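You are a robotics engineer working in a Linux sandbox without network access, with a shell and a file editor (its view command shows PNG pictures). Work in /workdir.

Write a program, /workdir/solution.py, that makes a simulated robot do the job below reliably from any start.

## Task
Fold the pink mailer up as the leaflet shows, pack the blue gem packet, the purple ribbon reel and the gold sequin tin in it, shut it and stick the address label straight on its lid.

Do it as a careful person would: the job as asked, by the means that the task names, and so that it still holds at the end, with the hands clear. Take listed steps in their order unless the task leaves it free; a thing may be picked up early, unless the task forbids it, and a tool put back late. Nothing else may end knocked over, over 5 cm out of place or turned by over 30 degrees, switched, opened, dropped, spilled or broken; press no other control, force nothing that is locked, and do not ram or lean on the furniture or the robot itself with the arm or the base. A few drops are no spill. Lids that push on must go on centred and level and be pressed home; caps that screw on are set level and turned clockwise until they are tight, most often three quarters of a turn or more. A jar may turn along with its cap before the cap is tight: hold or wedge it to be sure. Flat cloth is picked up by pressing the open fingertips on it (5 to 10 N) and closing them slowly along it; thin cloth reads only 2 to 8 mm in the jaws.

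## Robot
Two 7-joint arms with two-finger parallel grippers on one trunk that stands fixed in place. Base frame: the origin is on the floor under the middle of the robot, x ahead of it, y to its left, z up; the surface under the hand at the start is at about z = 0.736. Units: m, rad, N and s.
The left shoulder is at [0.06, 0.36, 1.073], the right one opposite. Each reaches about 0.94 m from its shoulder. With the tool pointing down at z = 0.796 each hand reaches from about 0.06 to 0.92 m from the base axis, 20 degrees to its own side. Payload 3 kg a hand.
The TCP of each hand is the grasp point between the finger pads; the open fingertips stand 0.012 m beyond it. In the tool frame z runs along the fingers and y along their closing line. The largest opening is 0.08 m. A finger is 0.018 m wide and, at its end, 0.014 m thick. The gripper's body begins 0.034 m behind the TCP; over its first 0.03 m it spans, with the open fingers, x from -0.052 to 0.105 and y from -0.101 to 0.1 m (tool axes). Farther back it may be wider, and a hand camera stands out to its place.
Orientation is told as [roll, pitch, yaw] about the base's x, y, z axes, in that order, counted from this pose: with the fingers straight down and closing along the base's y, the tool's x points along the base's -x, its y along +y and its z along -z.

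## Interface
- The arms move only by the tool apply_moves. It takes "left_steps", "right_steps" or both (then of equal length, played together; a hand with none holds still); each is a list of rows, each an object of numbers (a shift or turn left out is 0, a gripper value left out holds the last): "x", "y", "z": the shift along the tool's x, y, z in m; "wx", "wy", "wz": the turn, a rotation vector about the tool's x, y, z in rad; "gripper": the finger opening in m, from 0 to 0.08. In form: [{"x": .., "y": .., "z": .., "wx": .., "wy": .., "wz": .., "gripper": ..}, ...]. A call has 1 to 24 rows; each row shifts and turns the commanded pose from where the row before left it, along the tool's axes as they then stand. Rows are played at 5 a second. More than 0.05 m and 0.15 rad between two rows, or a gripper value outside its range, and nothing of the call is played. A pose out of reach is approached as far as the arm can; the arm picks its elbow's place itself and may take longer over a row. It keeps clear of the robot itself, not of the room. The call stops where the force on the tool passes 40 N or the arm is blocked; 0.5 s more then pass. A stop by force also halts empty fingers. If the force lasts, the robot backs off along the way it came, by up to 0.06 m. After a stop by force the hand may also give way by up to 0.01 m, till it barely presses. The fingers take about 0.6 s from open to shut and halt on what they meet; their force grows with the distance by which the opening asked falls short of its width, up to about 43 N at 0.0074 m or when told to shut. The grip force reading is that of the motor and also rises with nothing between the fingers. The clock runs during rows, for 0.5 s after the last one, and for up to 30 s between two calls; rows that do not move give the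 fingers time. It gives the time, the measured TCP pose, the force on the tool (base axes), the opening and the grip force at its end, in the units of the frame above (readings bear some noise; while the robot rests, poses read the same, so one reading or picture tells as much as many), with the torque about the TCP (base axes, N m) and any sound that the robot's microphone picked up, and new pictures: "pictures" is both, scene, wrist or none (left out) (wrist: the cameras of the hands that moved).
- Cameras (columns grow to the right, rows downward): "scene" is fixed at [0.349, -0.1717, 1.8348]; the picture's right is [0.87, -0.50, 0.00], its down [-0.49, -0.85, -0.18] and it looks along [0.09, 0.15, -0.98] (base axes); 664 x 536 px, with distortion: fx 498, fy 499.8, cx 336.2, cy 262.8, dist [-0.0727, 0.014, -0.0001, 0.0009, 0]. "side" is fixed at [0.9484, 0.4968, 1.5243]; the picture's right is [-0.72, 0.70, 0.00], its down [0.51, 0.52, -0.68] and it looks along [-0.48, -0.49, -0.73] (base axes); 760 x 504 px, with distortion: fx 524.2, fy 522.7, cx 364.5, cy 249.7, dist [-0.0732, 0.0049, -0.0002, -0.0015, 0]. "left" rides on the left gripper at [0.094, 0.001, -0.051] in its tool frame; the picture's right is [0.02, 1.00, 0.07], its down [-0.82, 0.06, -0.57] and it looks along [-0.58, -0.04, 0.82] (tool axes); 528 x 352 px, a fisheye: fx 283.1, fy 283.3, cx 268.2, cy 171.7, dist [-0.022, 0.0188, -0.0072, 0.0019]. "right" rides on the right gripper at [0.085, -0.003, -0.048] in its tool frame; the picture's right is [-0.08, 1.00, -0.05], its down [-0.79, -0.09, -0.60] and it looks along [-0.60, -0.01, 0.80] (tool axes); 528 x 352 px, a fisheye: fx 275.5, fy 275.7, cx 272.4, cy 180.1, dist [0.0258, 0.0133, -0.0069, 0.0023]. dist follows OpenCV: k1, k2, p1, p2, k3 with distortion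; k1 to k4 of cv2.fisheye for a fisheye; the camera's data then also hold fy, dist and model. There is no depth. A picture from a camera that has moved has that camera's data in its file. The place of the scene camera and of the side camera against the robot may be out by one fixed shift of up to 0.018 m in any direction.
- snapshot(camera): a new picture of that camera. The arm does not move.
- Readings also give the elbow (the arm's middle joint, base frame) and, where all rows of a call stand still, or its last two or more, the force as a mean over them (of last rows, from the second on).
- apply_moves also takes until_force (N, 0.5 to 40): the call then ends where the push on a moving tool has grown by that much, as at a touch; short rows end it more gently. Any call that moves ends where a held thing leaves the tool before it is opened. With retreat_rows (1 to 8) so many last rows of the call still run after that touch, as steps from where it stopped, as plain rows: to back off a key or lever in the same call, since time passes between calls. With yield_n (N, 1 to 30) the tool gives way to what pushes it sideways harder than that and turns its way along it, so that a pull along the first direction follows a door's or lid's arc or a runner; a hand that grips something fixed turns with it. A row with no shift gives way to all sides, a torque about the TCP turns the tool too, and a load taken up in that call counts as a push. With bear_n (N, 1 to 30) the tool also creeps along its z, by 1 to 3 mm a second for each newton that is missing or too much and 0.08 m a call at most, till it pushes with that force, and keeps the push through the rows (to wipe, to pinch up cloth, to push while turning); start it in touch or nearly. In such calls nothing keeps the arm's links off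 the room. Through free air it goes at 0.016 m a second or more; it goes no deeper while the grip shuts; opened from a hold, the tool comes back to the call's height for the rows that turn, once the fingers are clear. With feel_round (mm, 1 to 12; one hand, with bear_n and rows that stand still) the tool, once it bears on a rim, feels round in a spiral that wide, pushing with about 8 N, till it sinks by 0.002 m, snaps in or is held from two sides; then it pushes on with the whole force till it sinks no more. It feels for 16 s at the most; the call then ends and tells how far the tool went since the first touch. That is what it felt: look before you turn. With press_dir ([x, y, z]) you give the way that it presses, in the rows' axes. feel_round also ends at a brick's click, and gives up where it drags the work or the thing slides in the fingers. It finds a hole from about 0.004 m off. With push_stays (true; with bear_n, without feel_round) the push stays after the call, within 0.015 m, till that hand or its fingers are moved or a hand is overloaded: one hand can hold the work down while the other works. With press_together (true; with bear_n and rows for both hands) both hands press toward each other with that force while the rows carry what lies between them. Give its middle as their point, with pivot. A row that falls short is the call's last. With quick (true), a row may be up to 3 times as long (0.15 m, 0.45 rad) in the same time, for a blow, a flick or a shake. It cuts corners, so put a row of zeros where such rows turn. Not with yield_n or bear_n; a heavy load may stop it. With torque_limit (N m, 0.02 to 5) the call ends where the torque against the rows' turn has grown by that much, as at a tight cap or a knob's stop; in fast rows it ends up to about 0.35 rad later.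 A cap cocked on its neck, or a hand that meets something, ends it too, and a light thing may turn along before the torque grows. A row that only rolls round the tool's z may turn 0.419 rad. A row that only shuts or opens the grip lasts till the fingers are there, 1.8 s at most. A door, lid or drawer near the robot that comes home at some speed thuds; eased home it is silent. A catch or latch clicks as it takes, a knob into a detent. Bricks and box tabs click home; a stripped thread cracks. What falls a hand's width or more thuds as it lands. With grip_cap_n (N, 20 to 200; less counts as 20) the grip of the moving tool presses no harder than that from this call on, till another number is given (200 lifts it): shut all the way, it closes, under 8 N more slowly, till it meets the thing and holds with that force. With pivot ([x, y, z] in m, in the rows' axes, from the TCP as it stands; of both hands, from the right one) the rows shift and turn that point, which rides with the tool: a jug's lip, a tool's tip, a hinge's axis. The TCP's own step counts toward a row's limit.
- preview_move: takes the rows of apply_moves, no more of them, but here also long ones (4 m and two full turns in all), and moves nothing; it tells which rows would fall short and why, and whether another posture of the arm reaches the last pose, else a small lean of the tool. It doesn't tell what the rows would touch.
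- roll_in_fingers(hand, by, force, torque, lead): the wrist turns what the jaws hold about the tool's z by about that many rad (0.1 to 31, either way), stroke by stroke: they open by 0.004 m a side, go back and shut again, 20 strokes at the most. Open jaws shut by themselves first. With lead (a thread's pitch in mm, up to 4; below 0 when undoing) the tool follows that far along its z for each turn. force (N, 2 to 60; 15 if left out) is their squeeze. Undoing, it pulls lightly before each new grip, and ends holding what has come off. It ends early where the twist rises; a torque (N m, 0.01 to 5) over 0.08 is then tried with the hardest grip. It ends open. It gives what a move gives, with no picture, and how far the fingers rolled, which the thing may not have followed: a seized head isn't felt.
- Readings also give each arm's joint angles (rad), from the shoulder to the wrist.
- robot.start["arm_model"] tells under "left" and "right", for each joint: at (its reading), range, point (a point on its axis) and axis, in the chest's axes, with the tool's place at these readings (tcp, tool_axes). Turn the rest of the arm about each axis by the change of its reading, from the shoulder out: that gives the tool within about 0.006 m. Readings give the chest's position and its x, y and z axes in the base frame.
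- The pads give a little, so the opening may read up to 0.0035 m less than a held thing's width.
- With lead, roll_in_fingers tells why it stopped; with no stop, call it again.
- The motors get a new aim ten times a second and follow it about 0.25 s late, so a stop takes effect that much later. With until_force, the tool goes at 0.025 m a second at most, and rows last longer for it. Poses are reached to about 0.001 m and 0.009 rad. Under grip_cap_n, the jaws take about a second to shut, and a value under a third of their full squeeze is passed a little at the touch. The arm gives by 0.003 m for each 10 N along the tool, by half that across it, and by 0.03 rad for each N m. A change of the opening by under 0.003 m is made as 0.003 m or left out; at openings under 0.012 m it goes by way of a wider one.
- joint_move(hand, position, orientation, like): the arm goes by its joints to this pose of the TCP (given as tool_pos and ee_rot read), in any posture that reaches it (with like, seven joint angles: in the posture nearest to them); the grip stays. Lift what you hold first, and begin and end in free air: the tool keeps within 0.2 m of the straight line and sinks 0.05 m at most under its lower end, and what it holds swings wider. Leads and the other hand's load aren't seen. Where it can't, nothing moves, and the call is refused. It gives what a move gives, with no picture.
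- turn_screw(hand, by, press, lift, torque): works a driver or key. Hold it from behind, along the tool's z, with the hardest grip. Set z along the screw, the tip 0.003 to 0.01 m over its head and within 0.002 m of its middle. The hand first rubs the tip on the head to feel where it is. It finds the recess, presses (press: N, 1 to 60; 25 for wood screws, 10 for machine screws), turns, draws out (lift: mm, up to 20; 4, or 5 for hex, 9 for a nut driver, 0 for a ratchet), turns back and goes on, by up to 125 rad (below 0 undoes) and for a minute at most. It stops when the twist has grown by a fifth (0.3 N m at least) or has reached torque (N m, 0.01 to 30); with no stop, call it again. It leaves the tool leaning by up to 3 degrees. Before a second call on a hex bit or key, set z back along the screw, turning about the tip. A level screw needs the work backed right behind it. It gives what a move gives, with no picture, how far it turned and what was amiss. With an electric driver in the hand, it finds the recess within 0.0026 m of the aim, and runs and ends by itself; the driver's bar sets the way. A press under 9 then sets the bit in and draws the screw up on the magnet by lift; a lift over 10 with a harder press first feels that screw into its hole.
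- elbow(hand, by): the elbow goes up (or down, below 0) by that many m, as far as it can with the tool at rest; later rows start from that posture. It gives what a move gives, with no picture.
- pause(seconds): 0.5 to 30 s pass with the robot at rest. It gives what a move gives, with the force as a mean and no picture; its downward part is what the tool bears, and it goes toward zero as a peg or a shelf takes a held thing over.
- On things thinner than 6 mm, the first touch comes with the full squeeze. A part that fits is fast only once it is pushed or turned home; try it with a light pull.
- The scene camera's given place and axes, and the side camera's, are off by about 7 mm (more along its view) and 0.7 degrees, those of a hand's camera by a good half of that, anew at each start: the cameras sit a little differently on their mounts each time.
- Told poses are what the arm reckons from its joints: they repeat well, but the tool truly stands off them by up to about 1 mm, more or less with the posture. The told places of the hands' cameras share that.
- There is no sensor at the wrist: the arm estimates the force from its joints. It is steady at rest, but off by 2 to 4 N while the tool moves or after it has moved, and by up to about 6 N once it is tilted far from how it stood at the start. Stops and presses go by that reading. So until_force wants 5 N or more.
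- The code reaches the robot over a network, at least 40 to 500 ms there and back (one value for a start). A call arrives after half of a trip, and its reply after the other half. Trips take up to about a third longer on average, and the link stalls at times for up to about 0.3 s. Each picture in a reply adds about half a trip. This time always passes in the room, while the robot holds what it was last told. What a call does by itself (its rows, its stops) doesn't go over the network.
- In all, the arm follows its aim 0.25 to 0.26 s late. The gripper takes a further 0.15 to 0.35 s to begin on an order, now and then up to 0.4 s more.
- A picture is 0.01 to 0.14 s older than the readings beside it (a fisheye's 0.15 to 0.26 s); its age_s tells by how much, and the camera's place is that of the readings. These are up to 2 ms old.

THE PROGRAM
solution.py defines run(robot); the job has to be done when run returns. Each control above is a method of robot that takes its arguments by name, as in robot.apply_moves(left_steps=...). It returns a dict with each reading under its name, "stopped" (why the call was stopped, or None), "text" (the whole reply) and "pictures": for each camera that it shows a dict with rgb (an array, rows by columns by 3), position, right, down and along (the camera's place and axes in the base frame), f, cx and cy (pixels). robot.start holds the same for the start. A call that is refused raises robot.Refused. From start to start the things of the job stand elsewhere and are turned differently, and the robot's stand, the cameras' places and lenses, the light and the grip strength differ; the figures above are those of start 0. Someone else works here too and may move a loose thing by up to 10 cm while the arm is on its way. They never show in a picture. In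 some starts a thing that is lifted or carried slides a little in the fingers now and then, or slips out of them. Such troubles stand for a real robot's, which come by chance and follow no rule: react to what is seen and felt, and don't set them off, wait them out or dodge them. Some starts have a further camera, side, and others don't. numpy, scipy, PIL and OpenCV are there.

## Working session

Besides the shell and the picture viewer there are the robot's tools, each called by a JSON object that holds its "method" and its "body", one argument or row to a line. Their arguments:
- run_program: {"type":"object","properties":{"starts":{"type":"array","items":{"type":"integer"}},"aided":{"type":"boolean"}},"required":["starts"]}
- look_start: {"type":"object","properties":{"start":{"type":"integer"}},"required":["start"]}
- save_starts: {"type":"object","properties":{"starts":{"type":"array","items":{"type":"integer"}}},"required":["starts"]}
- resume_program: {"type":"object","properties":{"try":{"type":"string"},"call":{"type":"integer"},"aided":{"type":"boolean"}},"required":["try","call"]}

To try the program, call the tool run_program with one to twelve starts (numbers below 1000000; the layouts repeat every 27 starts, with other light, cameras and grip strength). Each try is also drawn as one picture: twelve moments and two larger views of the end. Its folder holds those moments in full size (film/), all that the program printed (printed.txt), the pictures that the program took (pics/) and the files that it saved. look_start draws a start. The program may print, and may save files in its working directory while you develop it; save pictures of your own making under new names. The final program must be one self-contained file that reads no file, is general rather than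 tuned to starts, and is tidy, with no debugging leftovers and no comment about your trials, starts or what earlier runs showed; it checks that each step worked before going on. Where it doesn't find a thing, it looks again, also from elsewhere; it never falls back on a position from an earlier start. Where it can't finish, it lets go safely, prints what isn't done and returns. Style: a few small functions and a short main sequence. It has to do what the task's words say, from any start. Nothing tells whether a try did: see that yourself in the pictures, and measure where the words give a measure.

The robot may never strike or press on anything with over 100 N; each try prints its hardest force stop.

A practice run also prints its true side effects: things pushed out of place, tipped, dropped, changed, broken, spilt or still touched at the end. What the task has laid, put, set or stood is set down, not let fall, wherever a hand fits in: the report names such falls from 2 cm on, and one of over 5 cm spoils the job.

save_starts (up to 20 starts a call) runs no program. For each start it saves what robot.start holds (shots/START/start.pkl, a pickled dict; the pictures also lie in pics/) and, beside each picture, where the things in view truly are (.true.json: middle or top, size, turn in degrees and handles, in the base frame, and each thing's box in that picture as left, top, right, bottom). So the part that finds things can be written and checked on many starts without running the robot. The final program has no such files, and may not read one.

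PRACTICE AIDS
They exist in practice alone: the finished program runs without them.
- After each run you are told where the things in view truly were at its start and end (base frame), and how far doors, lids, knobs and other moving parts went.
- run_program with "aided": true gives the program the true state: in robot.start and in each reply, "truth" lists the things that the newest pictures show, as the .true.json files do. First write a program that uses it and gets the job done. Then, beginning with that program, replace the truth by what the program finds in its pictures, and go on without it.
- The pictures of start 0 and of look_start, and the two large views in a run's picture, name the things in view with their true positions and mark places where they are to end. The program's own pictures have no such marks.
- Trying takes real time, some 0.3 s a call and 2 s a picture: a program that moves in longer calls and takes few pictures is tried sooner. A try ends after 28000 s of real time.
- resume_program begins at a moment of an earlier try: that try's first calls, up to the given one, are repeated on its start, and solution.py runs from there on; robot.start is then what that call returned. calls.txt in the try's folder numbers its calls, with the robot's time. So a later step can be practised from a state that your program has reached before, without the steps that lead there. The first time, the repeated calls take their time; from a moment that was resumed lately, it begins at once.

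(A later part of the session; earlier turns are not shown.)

```bash
cd /workdir && cat src/fold.py
```

```text
LABEL_GRIP = -10, -25


def back(R, g=0):
    """The tip of the finger back that faces -x."""
    return 0, -(14 + g / 2) * np.sign(R[0, 1]), 12


def hold(a, hand, f, R, pt, g=0, z=3, force=22, slant=0):
    """Press on the card at the origin of f and keep pressing."""
    move(a, hand, [f.at(0, 0, z + h, R, pt, g) for h in (110, 50, 27, 15, 9, 7, 6)])
    a.touch(hand)
    a.press(hand, force, f.M @ turn(Y, slant) @ -Z)


def clear(a, f, *hands, height=130):
    """Let go of the card and lift these hands clear of it."""
    for hand in hands:
        if a.last[hand + "_gripper_force"] > 10 and 1.5 < a.width(hand) < 30:
            jaws(a, hand, 60)
    a.go(**{h: (a.aim[h][0] + max(0, height - f.of(a.aim[h])[2]) / 1000 * Z,) for h in hands})


def pry(a, hand, f, L, R=FRONT, g=0, slide=0):
    """Lift a flat flap of length L, whose crease is the y axis of f, with the back of a finger on its edge."""
    def at(x, z, y=0):
        return f.at(x, y, z, turn(Y, -2) @ R, back(R, g), g)

    def arc(t):
        x, z = polar(L - np.interp(t, (0, 10, 45), (3, 4.5, 5)), t)
        return at(x - extra, floor + z)
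    move(a, hand, [at(L + 10, 110, slide), at(L + 10, 50, slide)])
    move(a, hand, [at(L - 6, z) for z in (30, 18, 12, 10, 9)])
    a.touch(hand)
    floor, extra = f.of(a.pose(hand), back(R, g))[2] - 3.1, 0
    move(a, hand, at(L - 6, floor + 7))
    for lift in (30, 45):
        move(a, hand, [at(L + 6, floor + 7), at(L + 6, floor), at(L + 3, floor)], 3)
        move(a, hand, arc(0), 1.5, pushing=True)
        while f.of(a.pose(hand))[0] - f.of(a.aim[hand])[0] < 1.2 and extra < 4:
            extra += 1
            move(a, hand, arc(0), pushing=True)
        move(a, hand, [arc(t) for t in range(0, lift + 1, 5)], 2.5, pushing=True); D(a, 'pry%.1f e%d' % (floor, extra))
    move(a, hand, [at(L + 12, floor + 15), at(L + 12, floor + 15, slide)], 8); D(a)


def fold(a, hand, f, L, top, R=FRONT, g=0, seconds=15):
    """Push a lifted flap over and hold it there, so that it springs back to about three fifths of that angle."""
    def at(x, z, lean=-2):
        return f.at(x, 0, z, turn(Y, lean) @ R, back(R, g), g)

    def arc(t):
        x, z = np.add(polar(L - np.interp(t, (45, 90), (5, 12)), t), polar(1.5, t - 90))
        return at(x, z + 1.5, np.interp(t, (40, 80), (-2, 15 - g / 8)))
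    move(a, hand, [at(L + 12, z) for z in (15, 8, 4, 2, 2)])
    move(a, hand, [arc(t) for t in range(2, 40, 3)], 3)
    move(a, hand, [arc(t) for t in (*np.linspace(40, top, 22), top)], pushing=True); D(a, 'fold', hand)
    wait(a, seconds)
    move(a, hand, [arc(t) for t in np.linspace(top, 70, 8)] + [at(L, 60), at(L, 130)]); D(a, '>')


def front_wall(a, m):
    f = m.frame
    with suppress(Bumped):
        hold(a, "left", f.sub(-42, 37, 98), turn(Y, 42) @ DOWN, HEEL, 70)
        if m.angles["front"] < 20:
            pry(a, "right", f.sub(-35, -51.5, -90), 60.5, axes(-Z, Y), 56, 90)
        fold(a, "right", f.sub(55, -48.5, -90), 60.5, 162, axes(-Z, Y), 56)
    clear(a, f, *HANDS)
    m.locate(*HANDS, bent={"front": 92, "left front ear": -30, "right front ear": -30})
    return m.angles["front"] > 80


def front_ear(a, hand, s):
    def at(t, z=26, out=0):
        x, y = np.add(polar(36, t), polar(1.5 + abs(polar(9, t)[0]), t - 90))
        return s.at(85 + x, y - 51.5 - out, z, turn(Y, 15) @ FRONT, back(FRONT), 0)
    move(a, hand, [at(-65, z, 22) for z in (110, 60, 40, 30, 26)])
    move(a, hand, [at(t) for t in np.linspace(-65, 60, 18)])
    move(a, hand, [at(t) for t in np.linspace(60, 158, 14)] + [at(158)]); D(a, 'sweep')
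    wait(a, 15)
    move(a, hand, [at(t) for t in np.linspace(158, 65, 8)] + [at(65, 130)]); D(a, '>')


def ears(a, m, hand):
    s, rear, front = m.frame.side(hand), hand + " back ear", hand + " front ear"
    with suppress(Bumped):
        hold(a, OTHER[hand], s.sub(-65, 180), turn(Y, -15) @ FRONT, back(FRONT))
        if m.angles[rear] < 35:
            pry(a, hand, s.sub(85, 76), 47)
        if m.angles[rear] < 65:
            fold(a, hand, s.sub(84, 76), 47, 151)
        if m.angles[front] < 65:
            front_ear(a, hand, s)
    clear(a, s, *HANDS)
    m.locate(*HANDS, bent={rear: 90, front: 90})
    return min(m.angles[rear], m.angles[front]) >= 65


def back_wall(a, m):
    def at(t, g=None, out=0):
        y, z = np.add(polar(42, t), polar(38, t + 90))
        return f.at(85, 51.5 + y - t / 7, 1.5 + z, turn(X, min(t + first, last)) @ FRONT, (0, 0, out), g)
    f = m.frame
    s = f.side("left")
    reach = np.hypot(*(f.P(85, 200, 0) - SHOULDER["right"])[:2])
    first, last = np.interp(reach, (0.72, 0.8), (-40, -22)), np.interp(reach, (0.62, 0.72), (10, 24))
    start = max(0, m.angles["back"])
    with suppress(Bumped):
        hold(a, "left", s.sub(125, 0), turn(Y, 40) @ DOWN, HEEL, 66, force=24)
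        if start < 10:
            pry(a, "right", f.sub(153, 22), 63)
            m.angles["right inner"] = 11
            rise(a, "right", 90)
        move(a, "right", [f.at(85, 90 - 1.2 * start, 100 + start, FRONT, g=40)] + [at(start, 40, out) for out in (40, 15, 4, 0)])
        if jaws(a, "right", 0, 20) > 1.5:
            move(a, "right", [at(t) for t in np.linspace(start, max(56, start), 15)], pushing=True)
            move(a, "right", [at(t) for t in np.linspace(max(56, start), 90, 22)], pushing=True); D(a, 'up', 'right')
            move(a, "left", s.at(160, 0, 60, turn(Y, 40) @ DOWN))
            if keep_upright(a, m):
                return True
    clear(a, f, *HANDS)
    m.locate(*HANDS, bent={"back": 50})


def keep_upright(a, m):
    """The left hand takes the raised back wall over by the top of its ear."""
    s = m.locate("left", bent={"back": 85}).side("left")
    hold(a, "left", s.sub(85, 25 + polar(59, m.angles["back"])[0]), turn(Y, 18) @ turn(X, 14) @ FRONT, back(FRONT, 66), 80, 60, 18); D(a, 'hold')
    jaws(a, "right", 30)
    move(a, "right", (a.aim["right"][0] - 0.06 * a.aim["right"][1][:, 2],))
    return square_up(a, m)


def square_up(a, m):
    """Shift the held ear until the back wall leans out just enough for the side wall to pass the lid's wing."""
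    for _ in range(5):
        f = m.locate("right", bent={"back": m.angles["back"]})
        off = m.angles["back"] - 86.5
        if not 1.5 < abs(off) < 15:
            break
        a.press("left", 18, shift=f.M @ Y * off * 0.001); D(a, 'trim%.0f' % off)
    return abs(off) < 3


def side_wall(a, m, hand):
    def lift(t, g=None, out=0):
        x, z = polar(np.interp(t, (0, 30), (68, 65)), t)
        return m.frame.side(hand).at(88.2 + x, -18, 1.5 + z, turn(Y, -t / 7) @ FRONT, (0, 0, 42 + out), g)
    s, y = m.frame.side(hand), 26 if hand == "right" else -22
    outer, inner = hand + " outer", hand + " inner"
    start = m.angles[outer] if m.angles[outer] > 15 else 0
    with suppress(Bumped):
        if m.angles[outer] + m.angles[inner] < 10:
            pry(a, hand, s.sub(153, y), 63)
        if not start:
            move(a, hand, s.at(245, y, 50, FRONT, g=0))
            fold(a, hand, s.sub(153, y), 63, 140, seconds=1)
            m.angles[inner] = 75
            m.loose.add(inner)
        if hand == "right":
            square_up(a, m)
        move(a, hand, [lift(start, 70, out) for out in (70, 30, 10, 0)])
        if jaws(a, hand, 0, 20) > 1.5:
            move(a, hand, [lift(t) for t in np.linspace(start, 85, 24)], pushing=True); D(a, 'up w%.1f' % a.width(hand), hand)
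            wait(a, 8)
            move(a, hand, [lift(t) for t in np.linspace(85, 55, 6)], pushing=True)
    clear(a, s, hand); D(a, 'rest')
    m.locate(hand, bent={outer: 47, inner: 44})
    return m.angles[outer] > 38


def roll_in(a, m, hand):
    """One finger stands the side wall up, while the other, as the jaws close, folds its inner half down over the ears."""
    def at(x, z, g=52):
        return s.at(x, -12, z, turn(Y, np.interp(g, (33, 52), (0, 15))) @ FRONT, (0, -g / 2, 12), g)
    s = m.frame.side(hand)
    move(a, hand, [at(230, 130), at(230, 72)], 30)
    move(a, hand, [at(128, 72), at(118, 55)], 5)
    move(a, hand, at(90, 53), 3); D(a, 'in')
    move(a, hand, at(90, 35), 2, pushing=True)
    move(a, hand, [at(90, z, g) for z, g in np.linspace((35, 52), (26, 31), 7)], 1, pushing=True); D(a, 'down g%.0f' % a.width(hand), hand)
    for g in (24, 17, 11):
        move(a, hand, at(90, 26, g)[:2], 3, pushing=True)
        jaws(a, hand, g, 20)
    move(a, hand, at(90, 20, 11)[:2], 1, pushing=True)
    if a.width(hand) > 20 or not lock(a, hand, s):
        rise(a, OTHER[hand])
        move(a, hand, [at(92, 26 + g / 5, g) for g in range(20, 81, 10)], 2)
        raise Unfinished(f"the {hand} wall's tab doesn't go into its slot")
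    jaws(a, hand, 40)
    a.go(**{h: (a.aim[h][0] + 0.07 * Z,) for h in HANDS})
    m.fix(*(f"{hand} {part}" for part in ("outer", "top", "inner", "front ear", "back ear")))
    m.angles.update(front=89, back=89)
    m.locate(*HANDS)


def lock(a, hand, s):
    """Press the wall's top down with the palm, while the jaws guide its tab into the slot, until it clicks home."""
    def bear(*stages):
        for force, g in stages:
            move(a, hand, [(None, None, g)] + [(None,)] * 6, bear_n=force)
    clicks = a.clicks
    bear((12, None))
    rise(a, OTHER[hand], 30)
    for g, presses in [(0, 0), (9.5, 3)] + [(9.3, 5), (0, 12), (9.6, 5)] * 3:
        bear((8 if g else 5, None))
        jaws(a, hand, g, 20)
        bear((21, None), *[(29, None)] * presses, (24, 0.014), (25, None)); D(a, 'z%.1f' % s.of(a.pose(hand))[2])
        if a.clicks > clicks or s.of(a.pose(hand))[2] < 17.3:
            bear((25, 0.018), (29, None), (29, None))
            return True


def anchor(a, m, hand):
    hold(a, hand, m.frame.side(hand).sub(76, -22), turn(Y, 5) @ FRONT, back(FRONT, 80), 80, 64, 24); D(a, 'anchor')


def brace(a, m, hand):
    """Hold the box down by the front end of a side wall, clear of the lid's sweep."""
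    hold(a, hand, m.frame.side(hand).sub(84, -30), turn(Y, 24) @ OUT, (-9, -47, 12), 80, 66.5, 22, 12)
    m.locate(OTHER[hand])


def wing(a, m, hand):
    def at(t, z=122, over=0):
        x, y = np.add(polar(40, t), polar(1.5 + abs(polar(9, t)[0]), t - 90))
        return s.at(77 + x, 53 - y + over, z, turn(X, np.interp(t, (45, 120), (0, 18))) @ turn(Y, 28) @ FRONT, back(FRONT, 80), 80)
    s = m.frame.side(hand)
    with suppress(Bumped):
        move(a, hand, [s.at(170, 40, 200, turn(Y, 28) @ FRONT, back(FRONT, 80), 80), at(-12, 170), at(-12, 135), at(-12)])
        move(a, hand, [at(t) for t in np.linspace(-12, 70, 14)])
        move(a, hand, [at(t) for t in np.linspace(70, 150, 14)] + [at(150)])
        move(a, hand, at(150, over=12), 3); D(a, 'wing')
        wait(a, 15)
        move(a, hand, [at(t) for t in np.linspace(150, 65, 10)] + [at(65, 200)]); D(a, '>')
    clear(a, s, hand, height=175)
    m.locate(hand, bent={hand + " wing": 92})
    return m.angles[hand + " wing"] > 80


def corner(lid, tuck=0, r=0):
    """y and z of the point r along the tuck flap."""
    z, y = np.add(polar(99.5, lid), polar(r, lid + tuck))
    return 52 - y, 62.7 + z


def crease_tuck(a, m):
    def at(t, g=None, r=24):
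        return f.at(35, *corner(-25 * t, 85 * t, r), turn(X, 60 * t) @ OUT, TIP, g)
    f = m.frame
    move(a, "right", [f.at(150, 0, 260, OUT, g=50), at(0, 50, 90), at(0, 50, 40), at(0, 50)])
    jaws(a, "right", 0, 30)
    move(a, "right", [at(t) for t in np.linspace(0, 1, 20)], pushing=True); D(a, 'bent')
    wait(a, 15)
    move(a, "right", f.at(35, *corner(0, 50, 24), turn(X, 50) @ OUT), 5, pushing=True)
    jaws(a, "right", 56); D(a, '>')
    move(a, "right", f.at(35, *corner(0, 50, 90), turn(X, 50) @ OUT), 20)
    m.locate("right", bent={"tuck": 47, "lid": -3})
    return m.angles["tuck"] > 30


def swing_lid(a, m):
    """Take the corner of lid and tuck flap between the fingers and lead the flap in behind the front wall."""
    def at(lid, tuck):
        y, z = corner(lid)
        slope = np.tan(np.radians(180 - lid - tuck))
        deep = (43 - 1.5 / np.cos(np.radians(lid))) / (np.tan(np.radians(lid)) + slope)
        return f.at(36, y - deep * slope + 21, z - deep, OUT, TIP, 44)
    f = m.frame
    move(a, "right", [f.at(36, 10, 260, OUT, g=28), f.at(36, 52, 225, OUT), f.at(36, 52, 205, OUT)])
    move(a, "right", f.at(36, 52, 168, OUT), 3, pushing=True); D(a, 'over')
    move(a, "right", [f.at(36, 66 - g / 2, 168, OUT, g=g) for g in (32, 36, 40, 44, 44)], pushing=True)
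    move(a, "right", [f.at(36, 44, 156, OUT), at(0, 110), at(10, 112)], 3, pushing=True); D(a)
    for way in ([(20, 113), (28, 114), (35, 114)], [(44, 115), (52, 115), (56, 115), (60, 115), (64, 112)],
                [(70, 107), (76, 102), (82, 97), (86, 94), (88, 92)]):
        move(a, "right", [at(*w) for w in way], 3, pushing=True); D(a, '', 'right')
    for _ in range(2):
        move(a, "right", [(None,)] * 6, bear_n=17); D(a, 'press')
    clear(a, f, *HANDS)
    m.locate(*HANDS, bent={"lid": 91, "tuck": 89}, view=LID_VIEW)
    return m.angles["lid"] > 75


def take_label(a, table):
    """Pinch the overhanging end of the label from its left, with the hand as flat as the arm's reach allows, and peel it off."""
    l = table.locate_label()
    for lean, yaw in ((55, 0), (50, 0), (46, 0), (46, 6), (44, 12), (42, 20)):
        grip, R = l.sub(*LABEL_GRIP, yaw), turn(Y, -lean) @ FRONT
        if np.linalg.norm(grip.at(-20, 0, 0, R, (0, 0, 230))[0] - SHOULDER["right"]) < 0.79:
            break
    table.grip_yaw = yaw; D(a, "grip%d,%d" % (lean, yaw))
    move(a, "right", [grip.at(-20, 0, 60, R, g=40), grip.at(-20, 0, 30, R), grip.at(-20, 0, 15, R)])
    move(a, "right", grip.at(0, 0, 0, R), 5)
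    for g in (20, 8, 0):
        jaws(a, "right", g, 30)
    move(a, "right", grip.at(0, 0, 60, R), 3); D(a, 'w%.2f' % a.width('right'))
    return fit_label(table.eyes.shoot(right=(None,)), l)[1] < 0.5


def stick_label(a, table, l):
    """Lay the label on the lid, pin it with one finger, draw the other off its glue and dab it down."""
    def pin(z, g):
        return grip.at(22, 0, z, turn(Y, 5) @ FRONT, (0, -g / 2, 12), g)
    grip, R = l.sub(*LABEL_GRIP, table.grip_yaw), turn(Y, -27) @ FRONT
    move(a, "right", [grip.at(18, 0, 90, R), grip.at(18, 0, 45, R)], 30)
    move(a, "right", [grip.at(18, 0, 33, R), grip.at(9, 0, 26, R), grip.at(0, 0, 14, R)], 2)
    move(a, "right", [grip.at(0, 0, 14, R, (0, g / 2, 12), g) for g in (4, 8, 12, 16, 20, 24, 24, 24)])
    move(a, "right", pin(7, 24), 2)
    a.touch("right")
    z = grip.of(a.pose("right"), (0, -12, 12))[2]
    for gs in ([24] * 3, range(27, 43, 3), range(45, 61, 3)):
        move(a, "right", [pin(z - 3, g) for g in gs], pushing=True)
    rise(a, "right", 20)
    jaws(a, "right", 0)
    for y in (-25, -8, 8, 25):
        move(a, "right", [l.at(x, y, z + h, FRONT) for x in (13, -13) for h in (6, 6, 2, 0, -2, -4, -5, -5, -5, 6)], 30, pushing=True)
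    rise(a, "right")
```

```bash
cd /workdir && cat src/see.py src/eyes.py src/find.py
```

```text
def box(x0, x1, y0, y1):
    return [(x0, y0), (x1, y0), (x1, y1), (x0, y1)]


def mirrored(half):
    return half + [(-x, y) for x, y in half[::-1]]


def blank():
    """The panels of the flat mailer in mm: parent, a point of the crease, the crease's direction, outline."""
    ear = [(85, 54.5), (132.5, 54.5), (132.5, 94.7), (108, 109), (85, 110.3)]
    wing = [(77, 116), (90, 118), (103, 125), (118, 140), (131, 163), (130, 187), (77, 206)]
    panels = {"base": (None, (0, 0), X, box(-88.2, 88.2, -51.5, 51.5)),
              "front": ("base", (0, -51.5), -X, mirrored([(6, -102), (12, -112.3), (85, -112.3), (85, -51.5)])),
              "back": ("base", (0, 51.5), X, box(-85, 85, 51.5, 112.7)),
              "lid": ("back", (0, 112.7), X, box(-77, 77, 112.7, 212.2)),
              "tuck": ("lid", (0, 212.2), X, mirrored([(73, 212.2), (72.5, 250), (67, 261), (57, 267.4)]))}
    for hand, s in zip(HANDS, (-1, 1)):
        for name, parent, outline in (("front ear", "front", [(x, -y) for x, y in ear]), ("back ear", "back", ear), ("wing", "lid", wing),
                                      ("outer", "base", box(88.2, 149.3, -52.8, 52.8)),
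                                      ("top", hand + " outer", box(149.3, 156.1, -49, 49)),
                                      ("inner", hand + " top", [(156.1, -48.6), (215.5, -46), (215.5, 46), (156.1, 48.6)])):
            panels[f"{hand} {name}"] = parent, (s * outline[0][0], 0), -s * Y, [(s * x, y) for x, y in outline]
    return panels


def rim(outline, pitch=6):
    """Points along an outline, clear of its corners, with their outward normals."""
    corners = np.float32(outline)
    sense = np.sign(cv2.contourArea(corners, True))
    rows = []
    for p, q in zip(corners, np.roll(corners, -1, 0)):
        along = unit(q - p)
        for t in np.linspace(0, 1, 2 + int(np.linalg.norm(q - p) / pitch))[1:-1]:
            rows.append([(*(p + t * (q - p)), 0, 1), (sense * along[1], -sense * along[0], 0, 0)])
    return np.array(rows)


PINK = np.float32((0.25, 0.095))
BLUR = 0.4
PANELS = blank()
OUTLINES = [rim(p[3]) for p in PANELS.values()]
CORNERS = [np.array([(*np.add(p, t * np.subtract(q, p)), 0, 1) for p, q in zip(o, o[1:] + o[:1]) for t in np.arange(4) / 4])
           for *_, o in PANELS.values()]


def placed(frame, angles):
    """For each panel, the matrix that takes its middle plane from the flat blank to the base frame."""
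    T = {None: np.c_[frame.M / 1000, frame.P(0, 0, 1.5)]}
    for name, (parent, (x, y), axis, _) in PANELS.items():
        A, R = T[parent][:, :3], cv2.Rodrigues(axis * np.radians(angles.get(name, 0)))[0]
        T[name] = np.c_[A @ R, T[parent][:, 3] + (A - A @ R) @ (x, y, 0)]
    return np.array([T[name] for name in PANELS])


def sample(image, px):
    px = np.float32(px)
    return cv2.remap(image, px[..., 0], px[..., 1], cv2.INTER_LINEAR)


def chroma(rgb):
    """Red and blue against green, as logarithms."""
    log = np.log(rgb + 8)
    return log[..., 0::2] - log[..., 1:2]


class Shot:
    """A picture of a hand's camera, with its colours balanced and its place corrected."""

    def __init__(self, eyes, hand, told, pose, opening):
        self.eyes, self.hand, self.told, self.pose = eyes, hand, told, pose
        rows, columns = np.indices(told["rgb"].shape[:2])
        self.free = np.float32(np.hypot(columns - told["cx"], rows - told["cy"]) < told["f"])
        for s in (-1, 1):
            finger = [(x, s * (opening / 2 + y), z) for x in (-13, 13) for y, z in ((-4, 15), (19, 15), (45, -20), (45, -45), (-4, -45))]
            cv2.fillConvexPoly(self.free, cv2.convexHull(np.int32(project(told, pose[0] + np.dot(finger, pose[1].T) / 1000))), 0)
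        self.free = cv2.erode(self.free, np.ones((15, 15)))
        self.balance()

    def balance(self):
        self.rgb = cv2.GaussianBlur(np.float32(self.told["rgb"] * self.eyes.gain[self.hand]), (0, 0), 0.7)
        self.chroma = chroma(self.rgb)
        self.pink = self.chroma.sum(2) / PINK.sum()

    def camera(self, mount=None):
        mount = self.eyes.mount[self.hand] if mount is None else mount
        R = self.pose[1]
        tilt = cv2.Rodrigues(R @ np.radians(mount[3:]))[0]
        return dict(self.told, position=self.told["position"] + R @ mount[:3] / 1000, **{k: tilt @ self.told[k] for k in ("right", "down", "along")})


def from_above(shots, image, f, half, pitch):
    """What each shot shows on the plane of f, as a map whose columns run along its x, and how far it shows it."""
    x, y = np.meshgrid(*(np.arange(-h, h + pitch / 2, pitch) for h in half))
    pts = f.O + (x[..., None] * f.M[:, 0] + y[..., None] * f.M[:, 1]) / 1000
    pxs = [project(s.camera(), pts) for s in shots]
    return np.array([sample(image(s), px) for s, px in zip(shots, pxs)]), np.array([sample(s.free, px) > 0.99 for s, px in zip(shots, pxs)]), pts


def blend(maps, shown):
    shown = shown.reshape(shown.shape + (1,) * (maps.ndim - 3))
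    return np.float32((maps * shown).sum(0) / np.maximum(shown.sum(0), 1))


def best_match(picture, pts, pitch, parts, yaws):
    """The place and turn at which a pattern of weighted outlines, each painted over those before, fits a map best."""
    r = int(max(np.linalg.norm(o, axis=1).max() for o, _ in parts) / pitch) + 1
    picture = np.pad(picture, r)
    found = []
    for yaw in yaws:
        pattern = np.zeros((2 * r + 1, 2 * r + 1), np.float32)
        for outline, weight in parts:
            cv2.fillPoly(pattern, [np.int32(16 * (np.dot(outline, turn(Z, yaw)[:2, :2].T) / pitch + r))], weight, shift=4)
        _, score, _, (column, row) = cv2.minMaxLoc(cv2.matchTemplate(picture, pattern / abs(pattern).sum(), cv2.TM_CCORR))
        found.append((score, Frame(pts[row, column], turn(Z, yaw))))
    return max(found, key=lambda f: f[0])


def find_steps(image, px, normals, reach):
    """Where the image falls most steeply along each normal, with its values before and after."""
    t = np.arange(-reach - 3, reach + 3.1, 0.5)
    profile = sample(image, px[:, None] + t[:, None] * normals[:, None])
    fall = -gaussian_filter1d(profile, 2, axis=1, order=1)
    i, rows = 6 + (fall * np.exp(-(t / reach / 2) ** 2))[:, 6:-6].argmax(1), np.arange(len(px))
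    before, peak, after = (fall[rows, i + k] for k in (-1, 0, 1))
    shift = t[i] + np.clip((after - before) / np.maximum(2 * peak - before - after, 1e-9), -1, 1) / 4
    return px + shift[:, None] * normals, profile[rows, i - 6], profile[rows, i + 6]


def silhouette(cam, T, scale=1):
    mask = np.zeros([int(n * scale) for n in cam["rgb"].shape[:2]], np.uint8)
    px = np.int32(16 * ((project(cam, np.vstack([c @ t.T for c, t in zip(CORNERS, T)])) + 0.5) * scale - 0.5))
    for polygon in np.split(px, np.cumsum([len(c) for c in CORNERS])[:-1]):
        cv2.fillPoly(mask, [polygon], 1, shift=4)
    return mask


def card_edges(shot, T, reach):
    """Points of the model's silhouette, paired with where the pink ends in the picture; also the share that was found."""
    cam = shot.camera()
    panel = np.repeat(np.arange(len(T)), [len(o) for o in OUTLINES])
    flat, outward = np.vstack(OUTLINES).transpose(1, 0, 2)
    p, out, face = np.einsum("nij,nj->ni", T[panel], flat), np.einsum("nij,nj->ni", T[panel], outward), T[panel, :, 2]
    sight = (cam["position"] - p) / np.linalg.norm(cam["position"] - p, axis=1)[:, None]
    facing = (face * sight).sum(1) * 1000
    flat[:, 2] = 0.8 * np.sign(facing)
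    p = p + flat[:, 2:3] * face
    px = project(cam, p)
    normals = (project(cam, p + np.cross(out, face) * 1000) - px)[:, ::-1] * (1, -1)
    normals *= (np.sign((normals * (project(cam, p + out) - px)).sum(1)) / (np.linalg.norm(normals, axis=1) + 1e-9))[:, None]
    probes = px[:, None] + np.array([-4, -2, 2.5, 4, 6])[:, None] * normals[:, None]
    inside = sample(silhouette(cam, T), probes) > 0
    seen = (inside == (1, 1, 0, 0, 0)).all(1) & (sample(shot.free, probes) > 0.99).all(1) & (abs(facing) > 0.1)
    edge, before, after = find_steps(np.minimum(shot.pink, 1.3), px, normals, reach)
    ok = seen & (before > 0.6) & (after < 0.5) & (before - after > 0.45)
    return (panel[ok], flat[ok], edge[ok], normals[ok]), seen.sum()


def edge_errors(cam, T, edges):
    panel, flat, edge, normals = edges
    return ((project(cam, np.einsum("nij,nj->ni", T[panel], flat)) - edge) * normals).sum(1) + BLUR


def solve(errors, spread):
    """The small changes, in units of their spread, that best remove the errors, of which some may be wild."""
    def residuals(v):
        e = errors(v * spread)
        return np.r_[np.sign(e) * np.sqrt(np.log1p((e / 0.7) ** 2)), 1.5 * v]
    return least_squares(residuals, np.zeros(len(spread)), method="lm", diff_step=1e-4, ftol=1e-4).x * spread


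class Mailer:
    """The mailer's place and the angles of its creases, kept up to date from pictures."""

    def __init__(self, eyes, frame):
        self.eyes, self.frame = eyes, frame
        self.angles = dict.fromkeys(PANELS, 0.0)
        self.loose = set()

    def locate(self, *hands, bent=(), view=None):
        """Look at the mailer anew; bent holds the creases just worked on, with the angles that they should have."""
        self.loose.update(bent)
        expected = self.frame, dict(self.angles, **dict(bent))
        for view, reach in ((view or BOX_VIEW, 24), (FRONT_VIEW, 120), (HIGH_VIEW, 120)):
            shots = self.eyes.view(expected[0].O, view, hands)
            state = search(shots, expected, list(bent), reach)
            (self.frame, self.angles), share = fit(shots, state, {c: 6 if c in bent else 2.5 for c in sorted(self.loose)})
            if share > 0.55:
                return self.frame
        raise Unfinished("the mailer isn't to be seen as it should be")

    def fix(self, *creases):
        self.loose.difference_update(creases)
        self.angles.update(dict.fromkeys(creases, 90.0))


def changed(state, shift=(0, 0, 0), creases=(), by=()):
    frame, angles = state
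    return frame.sub(*shift), {**angles, **{c: angles[c] + d for c, d in zip(creases, by)}}


def search(shots, state, creases, reach):
    """Coarse fit: shift, turn and bend the model by turns, so that it covers the pink in the pictures."""
    def cover(state):
        T = placed(*state)
        return sum((silhouette(s.camera(), T, 0.5) * w).sum() for s, w in zip(shots, weights)) - 0.8 * sum(abs(state[1][c] - meant[c]) for c in creases)
    weights = [cv2.resize(s.free * np.interp(s.pink, (0.4, 0.7), (-0.5, 1)), None, fx=0.5, fy=0.5, interpolation=cv2.INTER_AREA) for s in shots]
    meant = state[1]
    for size, bends in ((reach, [0]), (reach / 2, range(-120, 61, 10)), (12, range(-120, 121, 10)), (6, range(-9, 10, 3))):
        for way in np.diag([size, size, size / 3]):
            state = max((changed(state, t * way) for t in np.linspace(-1, 1, 9)), key=cover)
        for c in creases:
            state = max((changed(state, creases=[c], by=[d]) for d in bends if d == 0 or -45 < state[1][c] + d < 150), key=cover)
    return state


def fit(shots, state, play):
    """Fine fit of the model's silhouette to the edges of the pink; also gives the share of it that then lies on them."""
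    def bent(v):
        return changed(state, v[:3], play, v[3:])

    def errors(v):
        T = placed(*bent(v))
        return np.concatenate([edge_errors(s.camera(), T, e) for s, (e, _) in zip(shots, edges)])
    change = np.zeros(3 + len(play))
    for reach in (10, 5, 3):
        edges = [card_edges(s, placed(*bent(change)), reach) for s in shots]
        change = solve(errors, np.r_[10, 10, 4, list(play.values())])
    return bent(change), (abs(errors(change)) < 1.5).sum() / max(40, sum(n for _, n in edges))


class Eyes:
    """The hands' cameras, with the colour balance and the mounting errors that the flat blank reveals."""

    def __init__(self, a):
        self.a = a
        self.gain = dict.fromkeys(HANDS, np.ones(3))
        self.mount = dict.fromkeys(HANDS, np.zeros(6))

    def shoot(self, high=False, **ways):
        """Move the hands and take a picture with each."""
        a = self.a
        a.go(**ways)
        for hand in ways if high else ():
            a.straighten(hand)
        wait(a, 0.5)
        return [Shot(self, h, a.look(h), a.pose(h), a.width(h)) for h in ways]

    def view(self, centre, pose, hands=HANDS):
        return self.shoot(True, **{h: Frame(centre, turn(Z, -90)).side(h).at(*pose, g=80) for h in hands})

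    def balance(self, shots):
        """Scale each camera's colours so that the pinkest part of what it saw has the card's colour."""
        for hand in HANDS:
            colours = np.vstack([cv2.blur(s.chroma, (7, 7))[(s.free > 0) & (s.rgb[..., 1] > 40)] for s in shots if s.hand == hand])
            pink = colours.sum(1)
            red, blue = np.exp(PINK - np.median(colours[pink > np.percentile(pink, 96) - 0.08], 0))
            self.gain[hand] = self.gain[hand] * (red, 1, blue)
        for s in shots:
            s.balance()

    def calibrate(self, shots, f, height_play):
        """Fit the flat blank and both mounts together; gives its frame and the share of its outline that fits."""
        def errors(v):
            T, mount = placed(Frame(f.P(*v[:3]), f.M @ turn(Z, v[3])), {}), dict(zip(HANDS, v[4:].reshape(2, 6)))
            return np.concatenate([edge_errors(s.camera(mount[s.hand]), T, e) for s, (e, _) in zip(shots, edges)])
        for reach in (14, 6, 3):
            edges = [card_edges(s, placed(f, {}), reach) for s in shots]
            v = solve(errors, np.r_[20, 20, height_play, 5, [3, 3, 5, 0.4, 0.4, 0.4] * 2])
            share = (abs(errors(v)) < 1.5).sum() / max(40, sum(n for _, n in edges))
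            f, self.mount = Frame(f.P(*v[:3]), f.M @ turn(Z, v[3])), dict(zip(HANDS, v[4:].reshape(2, 6)))
        return f, share


TABLE = Frame((0.55, 0, 0.736), np.eye(3))
HIGH_VIEW = 220, -20, 350, turn(X, -25) @ FRONT
WIDE_VIEW = 370, 40, 330, turn(X, -25) @ FRONT
REAR_VIEW = 190, 40, 290, turn(Z, 120) @ FRONT
FRONT_VIEW = 170, -30, 260, turn(Z, 55) @ FRONT
BOX_VIEW = 170, 28, 240, turn(Z, 68) @ FRONT
LID_VIEW = 170, 100, 240, turn(Z, 115) @ FRONT


def find_blank(shots):
    maps, shown, pts = from_above(shots, lambda s: np.clip(2 * s.pink - 1, -1, 1), TABLE, (450, 600), 4)
    return best_match(blend(maps, shown), pts, 4, [(box(-235, 235, -130, 285), -1)] + [(p[3], 1) for p in PANELS.values()], range(0, 360, 4))[1]


def feel_height(a, hand, f):
    """Touch the panel of the blank that is nearest to the middle of the table."""
    p = min((f.P(*np.mean(PANELS[name][3], 0), 12) for name in ("base", "lid", "left inner", "right inner")), key=lambda p: np.linalg.norm(p - TABLE.O))
    home(a, p[1], *HANDS)
    move(a, hand, [(p + z / 1000 * Z, DOWN, 0) for z in (200, 60, 30, 18, 12, 10)])
    z = a.touch(hand) - 0.012
    rise(a, hand, 200, 80)
    return z


def survey(a, eyes):
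    """Look over the table from six sides and feel for its height; gives the shots and the flat blank's frame."""
    for first in (HIGH_VIEW, WIDE_VIEW, HIGH_VIEW):
        shots = eyes.view(TABLE.O, first)
        eyes.balance(shots)
        middle = np.clip(find_blank(shots).P(0, 60, 0), (0.5, -0.1, 0), (0.56, 0.1, 1))
        shots += eyes.view(middle, REAR_VIEW) + eyes.view(middle, FRONT_VIEW)
        eyes.balance(shots)
        f, share = eyes.calibrate(shots, find_blank(shots), 10)
        if share > 0.75:
            f.O[2] = np.mean([feel_height(a, hand, f) for hand in HANDS]) - 0.003
            return shots, eyes.calibrate(shots, f, 0.01)[0]
    raise Unfinished("no flat pink mailer is to be seen")


def find_borders(shots, z):
    """Frames on the table's near edge and on the foot of the leaflet: the long steps in colour on which the views agree."""
    maps, shown, pts = from_above(shots, tones, Frame((0.64, 0, z), np.eye(3)), (420, 600), 4)
    shown = minimum_filter(shown & (maps[..., 1:].sum(3) < 0.9 * PINK.sum()), (1, 5, 5))
    step = np.linalg.norm(gaussian_filter(maps, (0, 1.5, 1, 0), order=(0, 0, 1, 0)), axis=3)
    step, near = blend(np.log(np.clip(step / 0.03, 0.5, 5)), shown), pts[0, :, 0] < 0.62
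    return (best_match(step[:, near], pts[:, near], 4, [(box(-1, 1, -450, 450), 1)], np.arange(-15, 15.1, 0.5))[1],
            best_match(step[:, ~near], pts[:, ~near], 4, [(box(-35, -25, -210, 210), -0.3), (box(-2, 2, -210, 210), 1)], range(-30, 31))[1])


def tones(shot):
    return np.dstack([np.log(shot.rgb + 8).mean(2), 1.5 * shot.chroma])


class Thing(Frame):
    """A thing on the table, to be gripped across its y axis unless it is round."""

    def __init__(self, centre, yaw, width, round):
        super().__init__(centre, turn(Z, yaw))
        self.width, self.round = width, round


def find_packet(shots, centre, half, pitch):
    """A patch of the packet's size that is blue both at its foot and at its top."""
    blue = np.inf
    for z in (0, 0.016):
        maps, shown, pts = from_above(shots, lambda s: s.chroma[..., 1] - s.chroma[..., 0], Frame(centre + z * Z, np.eye(3)), half, pitch)
        blue = np.minimum(blue, grey_closing(blend(maps, shown), 14 // pitch))
    for patch in cv2.findContours(np.uint8(blue > 0.22), cv2.RETR_EXTERNAL, cv2.CHAIN_APPROX_NONE)[0]:
        (column, row), size, yaw = cv2.minAreaRect(patch)
        if 32 < min(size) * pitch < 58 < max(size) * pitch < 92 and blue[round(row), round(column)] > 0.3:
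            return Thing(pts[0, 0] + np.array([column * pitch, row * pitch, -16]) / 1000, yaw + 90 * (size[0] < size[1]), min(size) * pitch, False)


def find_disc(shots, centre, half, pitch, gold):
    """The best circle at the height of the tin's and the reel's tops, among those with, or without, a gold rim."""
    maps, shown, pts = from_above(shots, tones, Frame(centre + 0.016 * Z, np.eye(3)), half, pitch)
    dy, dx = (gaussian_filter(maps, (0, 1, 1, 0), order=(0, k, 1 - k, 0)) for k in (1, 0))
    lie = np.stack([(dx * dx - dy * dy).sum(3), 2 * (dx * dy).sum(3)], 3) / ((dx * dx + dy * dy).sum(3, keepdims=True) + 0.03**2)
    lie, blue = blend(lie, minimum_filter(shown, (1, 5, 5))), blend(maps[..., 2], shown)
    y, x = np.mgrid[-32:33:pitch, -32:33:pitch]

    def around(image, radius, weight=1):
        ring = np.exp(-(np.hypot(x, y) - radius) ** 2 / 3)
        return cv2.filter2D(image, -1, ring * weight / ring.sum(), borderType=cv2.BORDER_CONSTANT)
    circle = np.max([sum(around(lie[..., k], r, f(2 * np.arctan2(y, x))) for k, f in enumerate((np.cos, np.sin))) for r in np.arange(17.5, 29, 1.5)], 0)
    circle *= (around(blue, 22) < -0.3) == gold
    best = np.unravel_index(circle.argmax(), circle.shape)
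    if circle[best] > 0.64:
        return Thing(pts[best] - 0.016 * Z, 0, 50, True)


FINDERS = {"gem packet": find_packet, "ribbon reel": partial(find_disc, gold=False), "sequin tin": partial(find_disc, gold=True)}
LABEL, FEEDER = box(-28, 28, -35, 35), box(-60, 60, -11, 107)


def find_label(shots, centre, half, pitch, height=75, ground=(FEEDER, -0.35)):
    """The white label on its darker ground, at that height over the table."""
    maps, shown, pts = from_above(shots, lambda s: np.log(s.rgb[..., 1] + 8), Frame(centre + height / 1000 * Z, np.eye(3)), half, 2 * pitch)
    light = blend(np.clip(grey_closing(maps, (1, 4 // pitch, 4 // pitch)) - np.median(maps[shown]), -0.7, 0.4), shown)
    score, l = best_match(light, pts, 2 * pitch, [ground, (LABEL, 1)], range(0, 360, 4))
    if score > 0.08:
        return l


def fit_label(shots, l):
    """Fit the label's outline to where its white ends; gives its frame and the share of the outline that fits."""
    def pixels(shot, v, pts):
        return project(shot.camera(), l.P(*v[:3]) + pts @ (l.M @ turn(Z, v[3])).T / 1000)

    def edges(shot):
        px = pixels(shot, change, flat)
        normals = (pixels(shot, change, flat + np.cross(Z, outward)) - px)[:, ::-1] * (-1, 1)
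        normals /= np.linalg.norm(normals, axis=1)[:, None]
        edge, before, after = find_steps(grey_closing(shot.rgb[..., 1], 9), px, normals, reach)
        ok = before > 1.15 * after
        return flat[ok], edge[ok], normals[ok]

    def errors(v):
        return np.concatenate([((pixels(s, v, p) - edge) * normals).sum(1) for s, (p, edge, normals) in zip(shots, found)])
    flat, outward = rim(LABEL, 3).transpose(1, 0, 2)[..., :3]
    change = np.zeros(4)
    for reach in (8, 3):
        found = [edges(s) for s in shots]
        change = solve(errors, np.array([10, 10, 2, 10]))
    return Frame(l.P(*change[:3]), l.M @ turn(Z, change[3])), (abs(errors(change)) < 1.5).sum() / len(flat) / len(shots)
```

```bash
cd /workdir && cat dev/lb.py; python3 dev/lb.py runs/088_start79; cat mk; cat src/dbg.py
```

```text
import sys,json,numpy as np
from scipy.spatial.transform import Rotation as Rot
for run in sys.argv[1:]:
    L=[json.loads(l) for l in open('/workdir/runs/%s/log.txt'%run)]; T={}; l0=None; print(run); last=None
    for i,(n,kw,r) in enumerate(L):
        N={t['name']:t for t in r.get('truth') or []}; T.update(N); l=T.get('address label'); l0=l0 or l
        if 'right_steps' not in kw or i<len(L)-45 or 'address label' not in N: continue
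        R=Rot.from_euler('xyz',r['right_ee_rot']).as_matrix()@np.diag([-1,1,-1]); tip=r['right_tool_pos']+R[:,2]*.012
        m=T['pink mailer']
        if np.linalg.norm(tip-l0['centre'])<.07: m=l0
        elif np.linalg.norm(tip-m['centre'])>.13: continue
        M=Rot.from_euler('z',m['yaw'],degrees=True).as_matrix(); s='lab(%.0f %.0f %.0f) t%s y%.0f'%(*(M.T@(np.array(l['centre'])-m['centre'])*1000),l['tilt'],l['yaw']-m['yaw'])
        if s!=last: print(' ',i,'tip(%.0f %.0f %.0f)g%.0f'%(*(M.T@(tip-m['centre'])*1000),r['right_gripper_width']*1000),s)
        last=s
#!/bin/bash
# mk [extra]: debug build -> solution.py ; mk stub -> /tmp/mocksol.py ; mk replay RUN CALL ; mk final
cd /workdir/src; MAIN="base.py see.py eyes.py find.py things.py fold.py main.py"
case "$1" in
stub) cat $MAIN dbg.py stub.py > /tmp/mocksol.py; exit;;
replay) python3 ../dev/ren.py $2 >/dev/null; (cat $MAIN dbg.py; echo "REPLAY = '$(ls -d /workdir/runs/$2* | head -1)', $3") > ../solution.py;;
final) cat $MAIN | sed -E '/^ *[DS]\(a[,)]/d; s/; D\(a[,)].*$//' > ../solution.py;;
*) cat $MAIN dbg.py $(for f in "$@"; do echo $f.py; done) > ../solution.py;;
esac
python3 -m py_compile ../solution.py

import json, time
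STRICT, REPLAY, TRUE, SEEN = True, None, {}, {}
SHORT = {"front wall": ("F", "front"), "back wall": ("B", "back"), "lid": ("lid", "lid"), "tuck flap": ("tuck", "tuck")}
for h in HANDS:
    SHORT.update({h + " " + k: (h[0] + s, h + " " + n) for k, s, n in (("front ear", "fe", "front ear"), ("back ear", "be", "back ear"), ("outer wall", "o", "outer"),
                                                                 ("wall top", "t", "top"), ("inner wall", "i", "inner"), ("lid wing", "w", "wing"))})
SHORT = {"pink mailer " + k: v for k, v in SHORT.items()}


def note(r):
    keys = ("time:", "stops so far", "hardest press", "left_", "right_", "chest", "left joints", "right joints")
    return " | ".join(l for l in r["text"].split("\n") if not l.startswith(keys) and "as much as was asked" not in l)


_play = Arms.play


def _logged(self, tracks, **kw):
    s = _play(self, tracks, **kw)
    n = note(self.last)
    if n:
        print("[!%d %s]" % (self.robot.n, "left tool" if "held thing" in n and "heard" not in n else n.replace("the force on the tool passed its limit at", "F").replace("out of reach, approached as far as the arm can", "short").split(" (the read")[0][:80]), end=" ")
    return s


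Arms.play = _logged


class Spy:
    """Logs every call of the robot; replays an earlier log first."""
    def __init__(self, robot):
        global print
        self._r, self.start, self.Refused, self.old = robot, robot.start, robot.Refused, []
        open("log.txt", "w").close()
        if REPLAY:
            self.old = [json.loads(l) for l in open(REPLAY[0] + "/log.txt")][:REPLAY[1] + 1]
            self.start = self.old[0][2]
            _p = print
            print = lambda *x, **k: self.n >= REPLAY[1] and _p(*x, **k)
        self.n = -1; self._dump("start", {}, self.start)
    def _dump(self, name, kw, r):
        self.n += 1
        TRUE.update({t["name"]: t for t in r.get("truth") or []})
        with open("log.txt", "a") as f:
            f.write(json.dumps((name, kw, {k: v for k, v in r.items() if k != "pictures"}), default=lambda o: np.asarray(o).tolist()) + "\n")
    def __getattr__(self, name):
        def call(**kw):
            if self.n + 1 < len(self.old):
                was, _, r = self.old[self.n + 1]
                assert was == name, (self.n + 1, was, name)
                if name == "snapshot":
                    f = r.setdefault("pic", "/workdir/p/%s/%d" % (REPLAY[0].split("/")[-1], self.n + 1))
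                    c = {k: np.array(v) if isinstance(v, list) else v for k, v in json.load(open(f + ".json")).items()}
                    r["pictures"] = {kw["camera"]: dict(c, rgb=cv2.imread(f + ".png")[:, :, ::-1].copy())}
            else:
                r = getattr(self._r, name)(**kw)
            self._dump(name, kw, r)
            return r
        return call


_init = Arms.__init__
Arms.__init__ = lambda self, robot: _init(self, robot if type(robot).__name__ == "Mock" else Spy(robot))


def D(a, tag="", hand=None):
    now = {v[0]: TRUE[k]["now"] for k, v in SHORT.items() if k in TRUE}
    ch = {k: v for k, v in now.items() if abs(v - SEEN.get(k, 0)) > 3.5}
    SEEN.update(ch)
    print(tag, *["%s=%.0f" % kv for kv in ch.items()], *(["%.0fN" % np.linalg.norm(a.force(hand))] if hand else []), end="|")


def S(a, tag):
    print()
    print("# " + tag, "@%d" % a.robot.n, end=": ")


_locate, _fit = Mailer.locate, fit
SHARE = [0]


def fit(*x):
    out = _fit(*x); SHARE[0] = out[1]
    if out[1] < .7: print("share%.2f" % out[1], end=" ")
    return out


def locate(self, *hands, **kw):
    f = _locate(self, *hands, **kw)
    t, out = TRUE.get("pink mailer"), []
    if t:
        e, yaw = -f.local(t["centre"])[:2], wrap(f.yaw - t["yaw"])
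        if np.linalg.norm(e) > 1.8 or abs(yaw) > 1.2: out.append("%.0f,%.0f,%.1f" % (*e, yaw))
        out += ["%s%.0f/%.0f" % (s, self.angles[n], TRUE[k]["now"]) for k, (s, n) in SHORT.items() if k in TRUE and n in kw.get("bent", ()) and abs(self.angles[n] - TRUE[k]["now"]) > (1.5 if s == "B" else 8)]
    else:
        out += ["%s%.0f" % (s, self.angles[n]) for k, (s, n) in SHORT.items() if n in kw.get("bent", ())]
    if out: print("<%d %s>" % (self.eyes.a.robot.n, " ".join(out)), end="")
    return f


Mailer.locate = locate
_run = run


def run(robot):
    _run(robot)
    t = TRUE.get("pink mailer")
    if t:
        f = Frame(t["centre"], turn(Z, t["yaw"]))
        print("\nEND", t["centre"], t["yaw"], *[(n[-4:], np.round(f.local(TRUE[n]["centre"])).astype(int).tolist(), TRUE[n]["tilt"]) for n in ("blue gem packet", "purple ribbon reel", "gold sequin tin", "address label") if n in TRUE],
              TRUE["address label"]["yaw"] - t["yaw"], *["%s=%.0f" % (v[0], TRUE[k]["now"]) for k, v in SHORT.items() if k in TRUE and abs(TRUE[k]["now"] - 90) > 3])Traceback (most recent call last):
  File "/workdir/dev/lb.py", line 4, in <module>
    L=[json.loads(l) for l in open('/workdir/runs/%s/log.txt'%run)]; T={}; l0=None; print(run); last=None
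                              ~~~~^^^^^^^^^^^^^^^^^^^^^^^^^^^^^^^^
FileNotFoundError: [Errno 2] No such file or directory: '/workdir/runs/runs/088_start79/log.txt'
```

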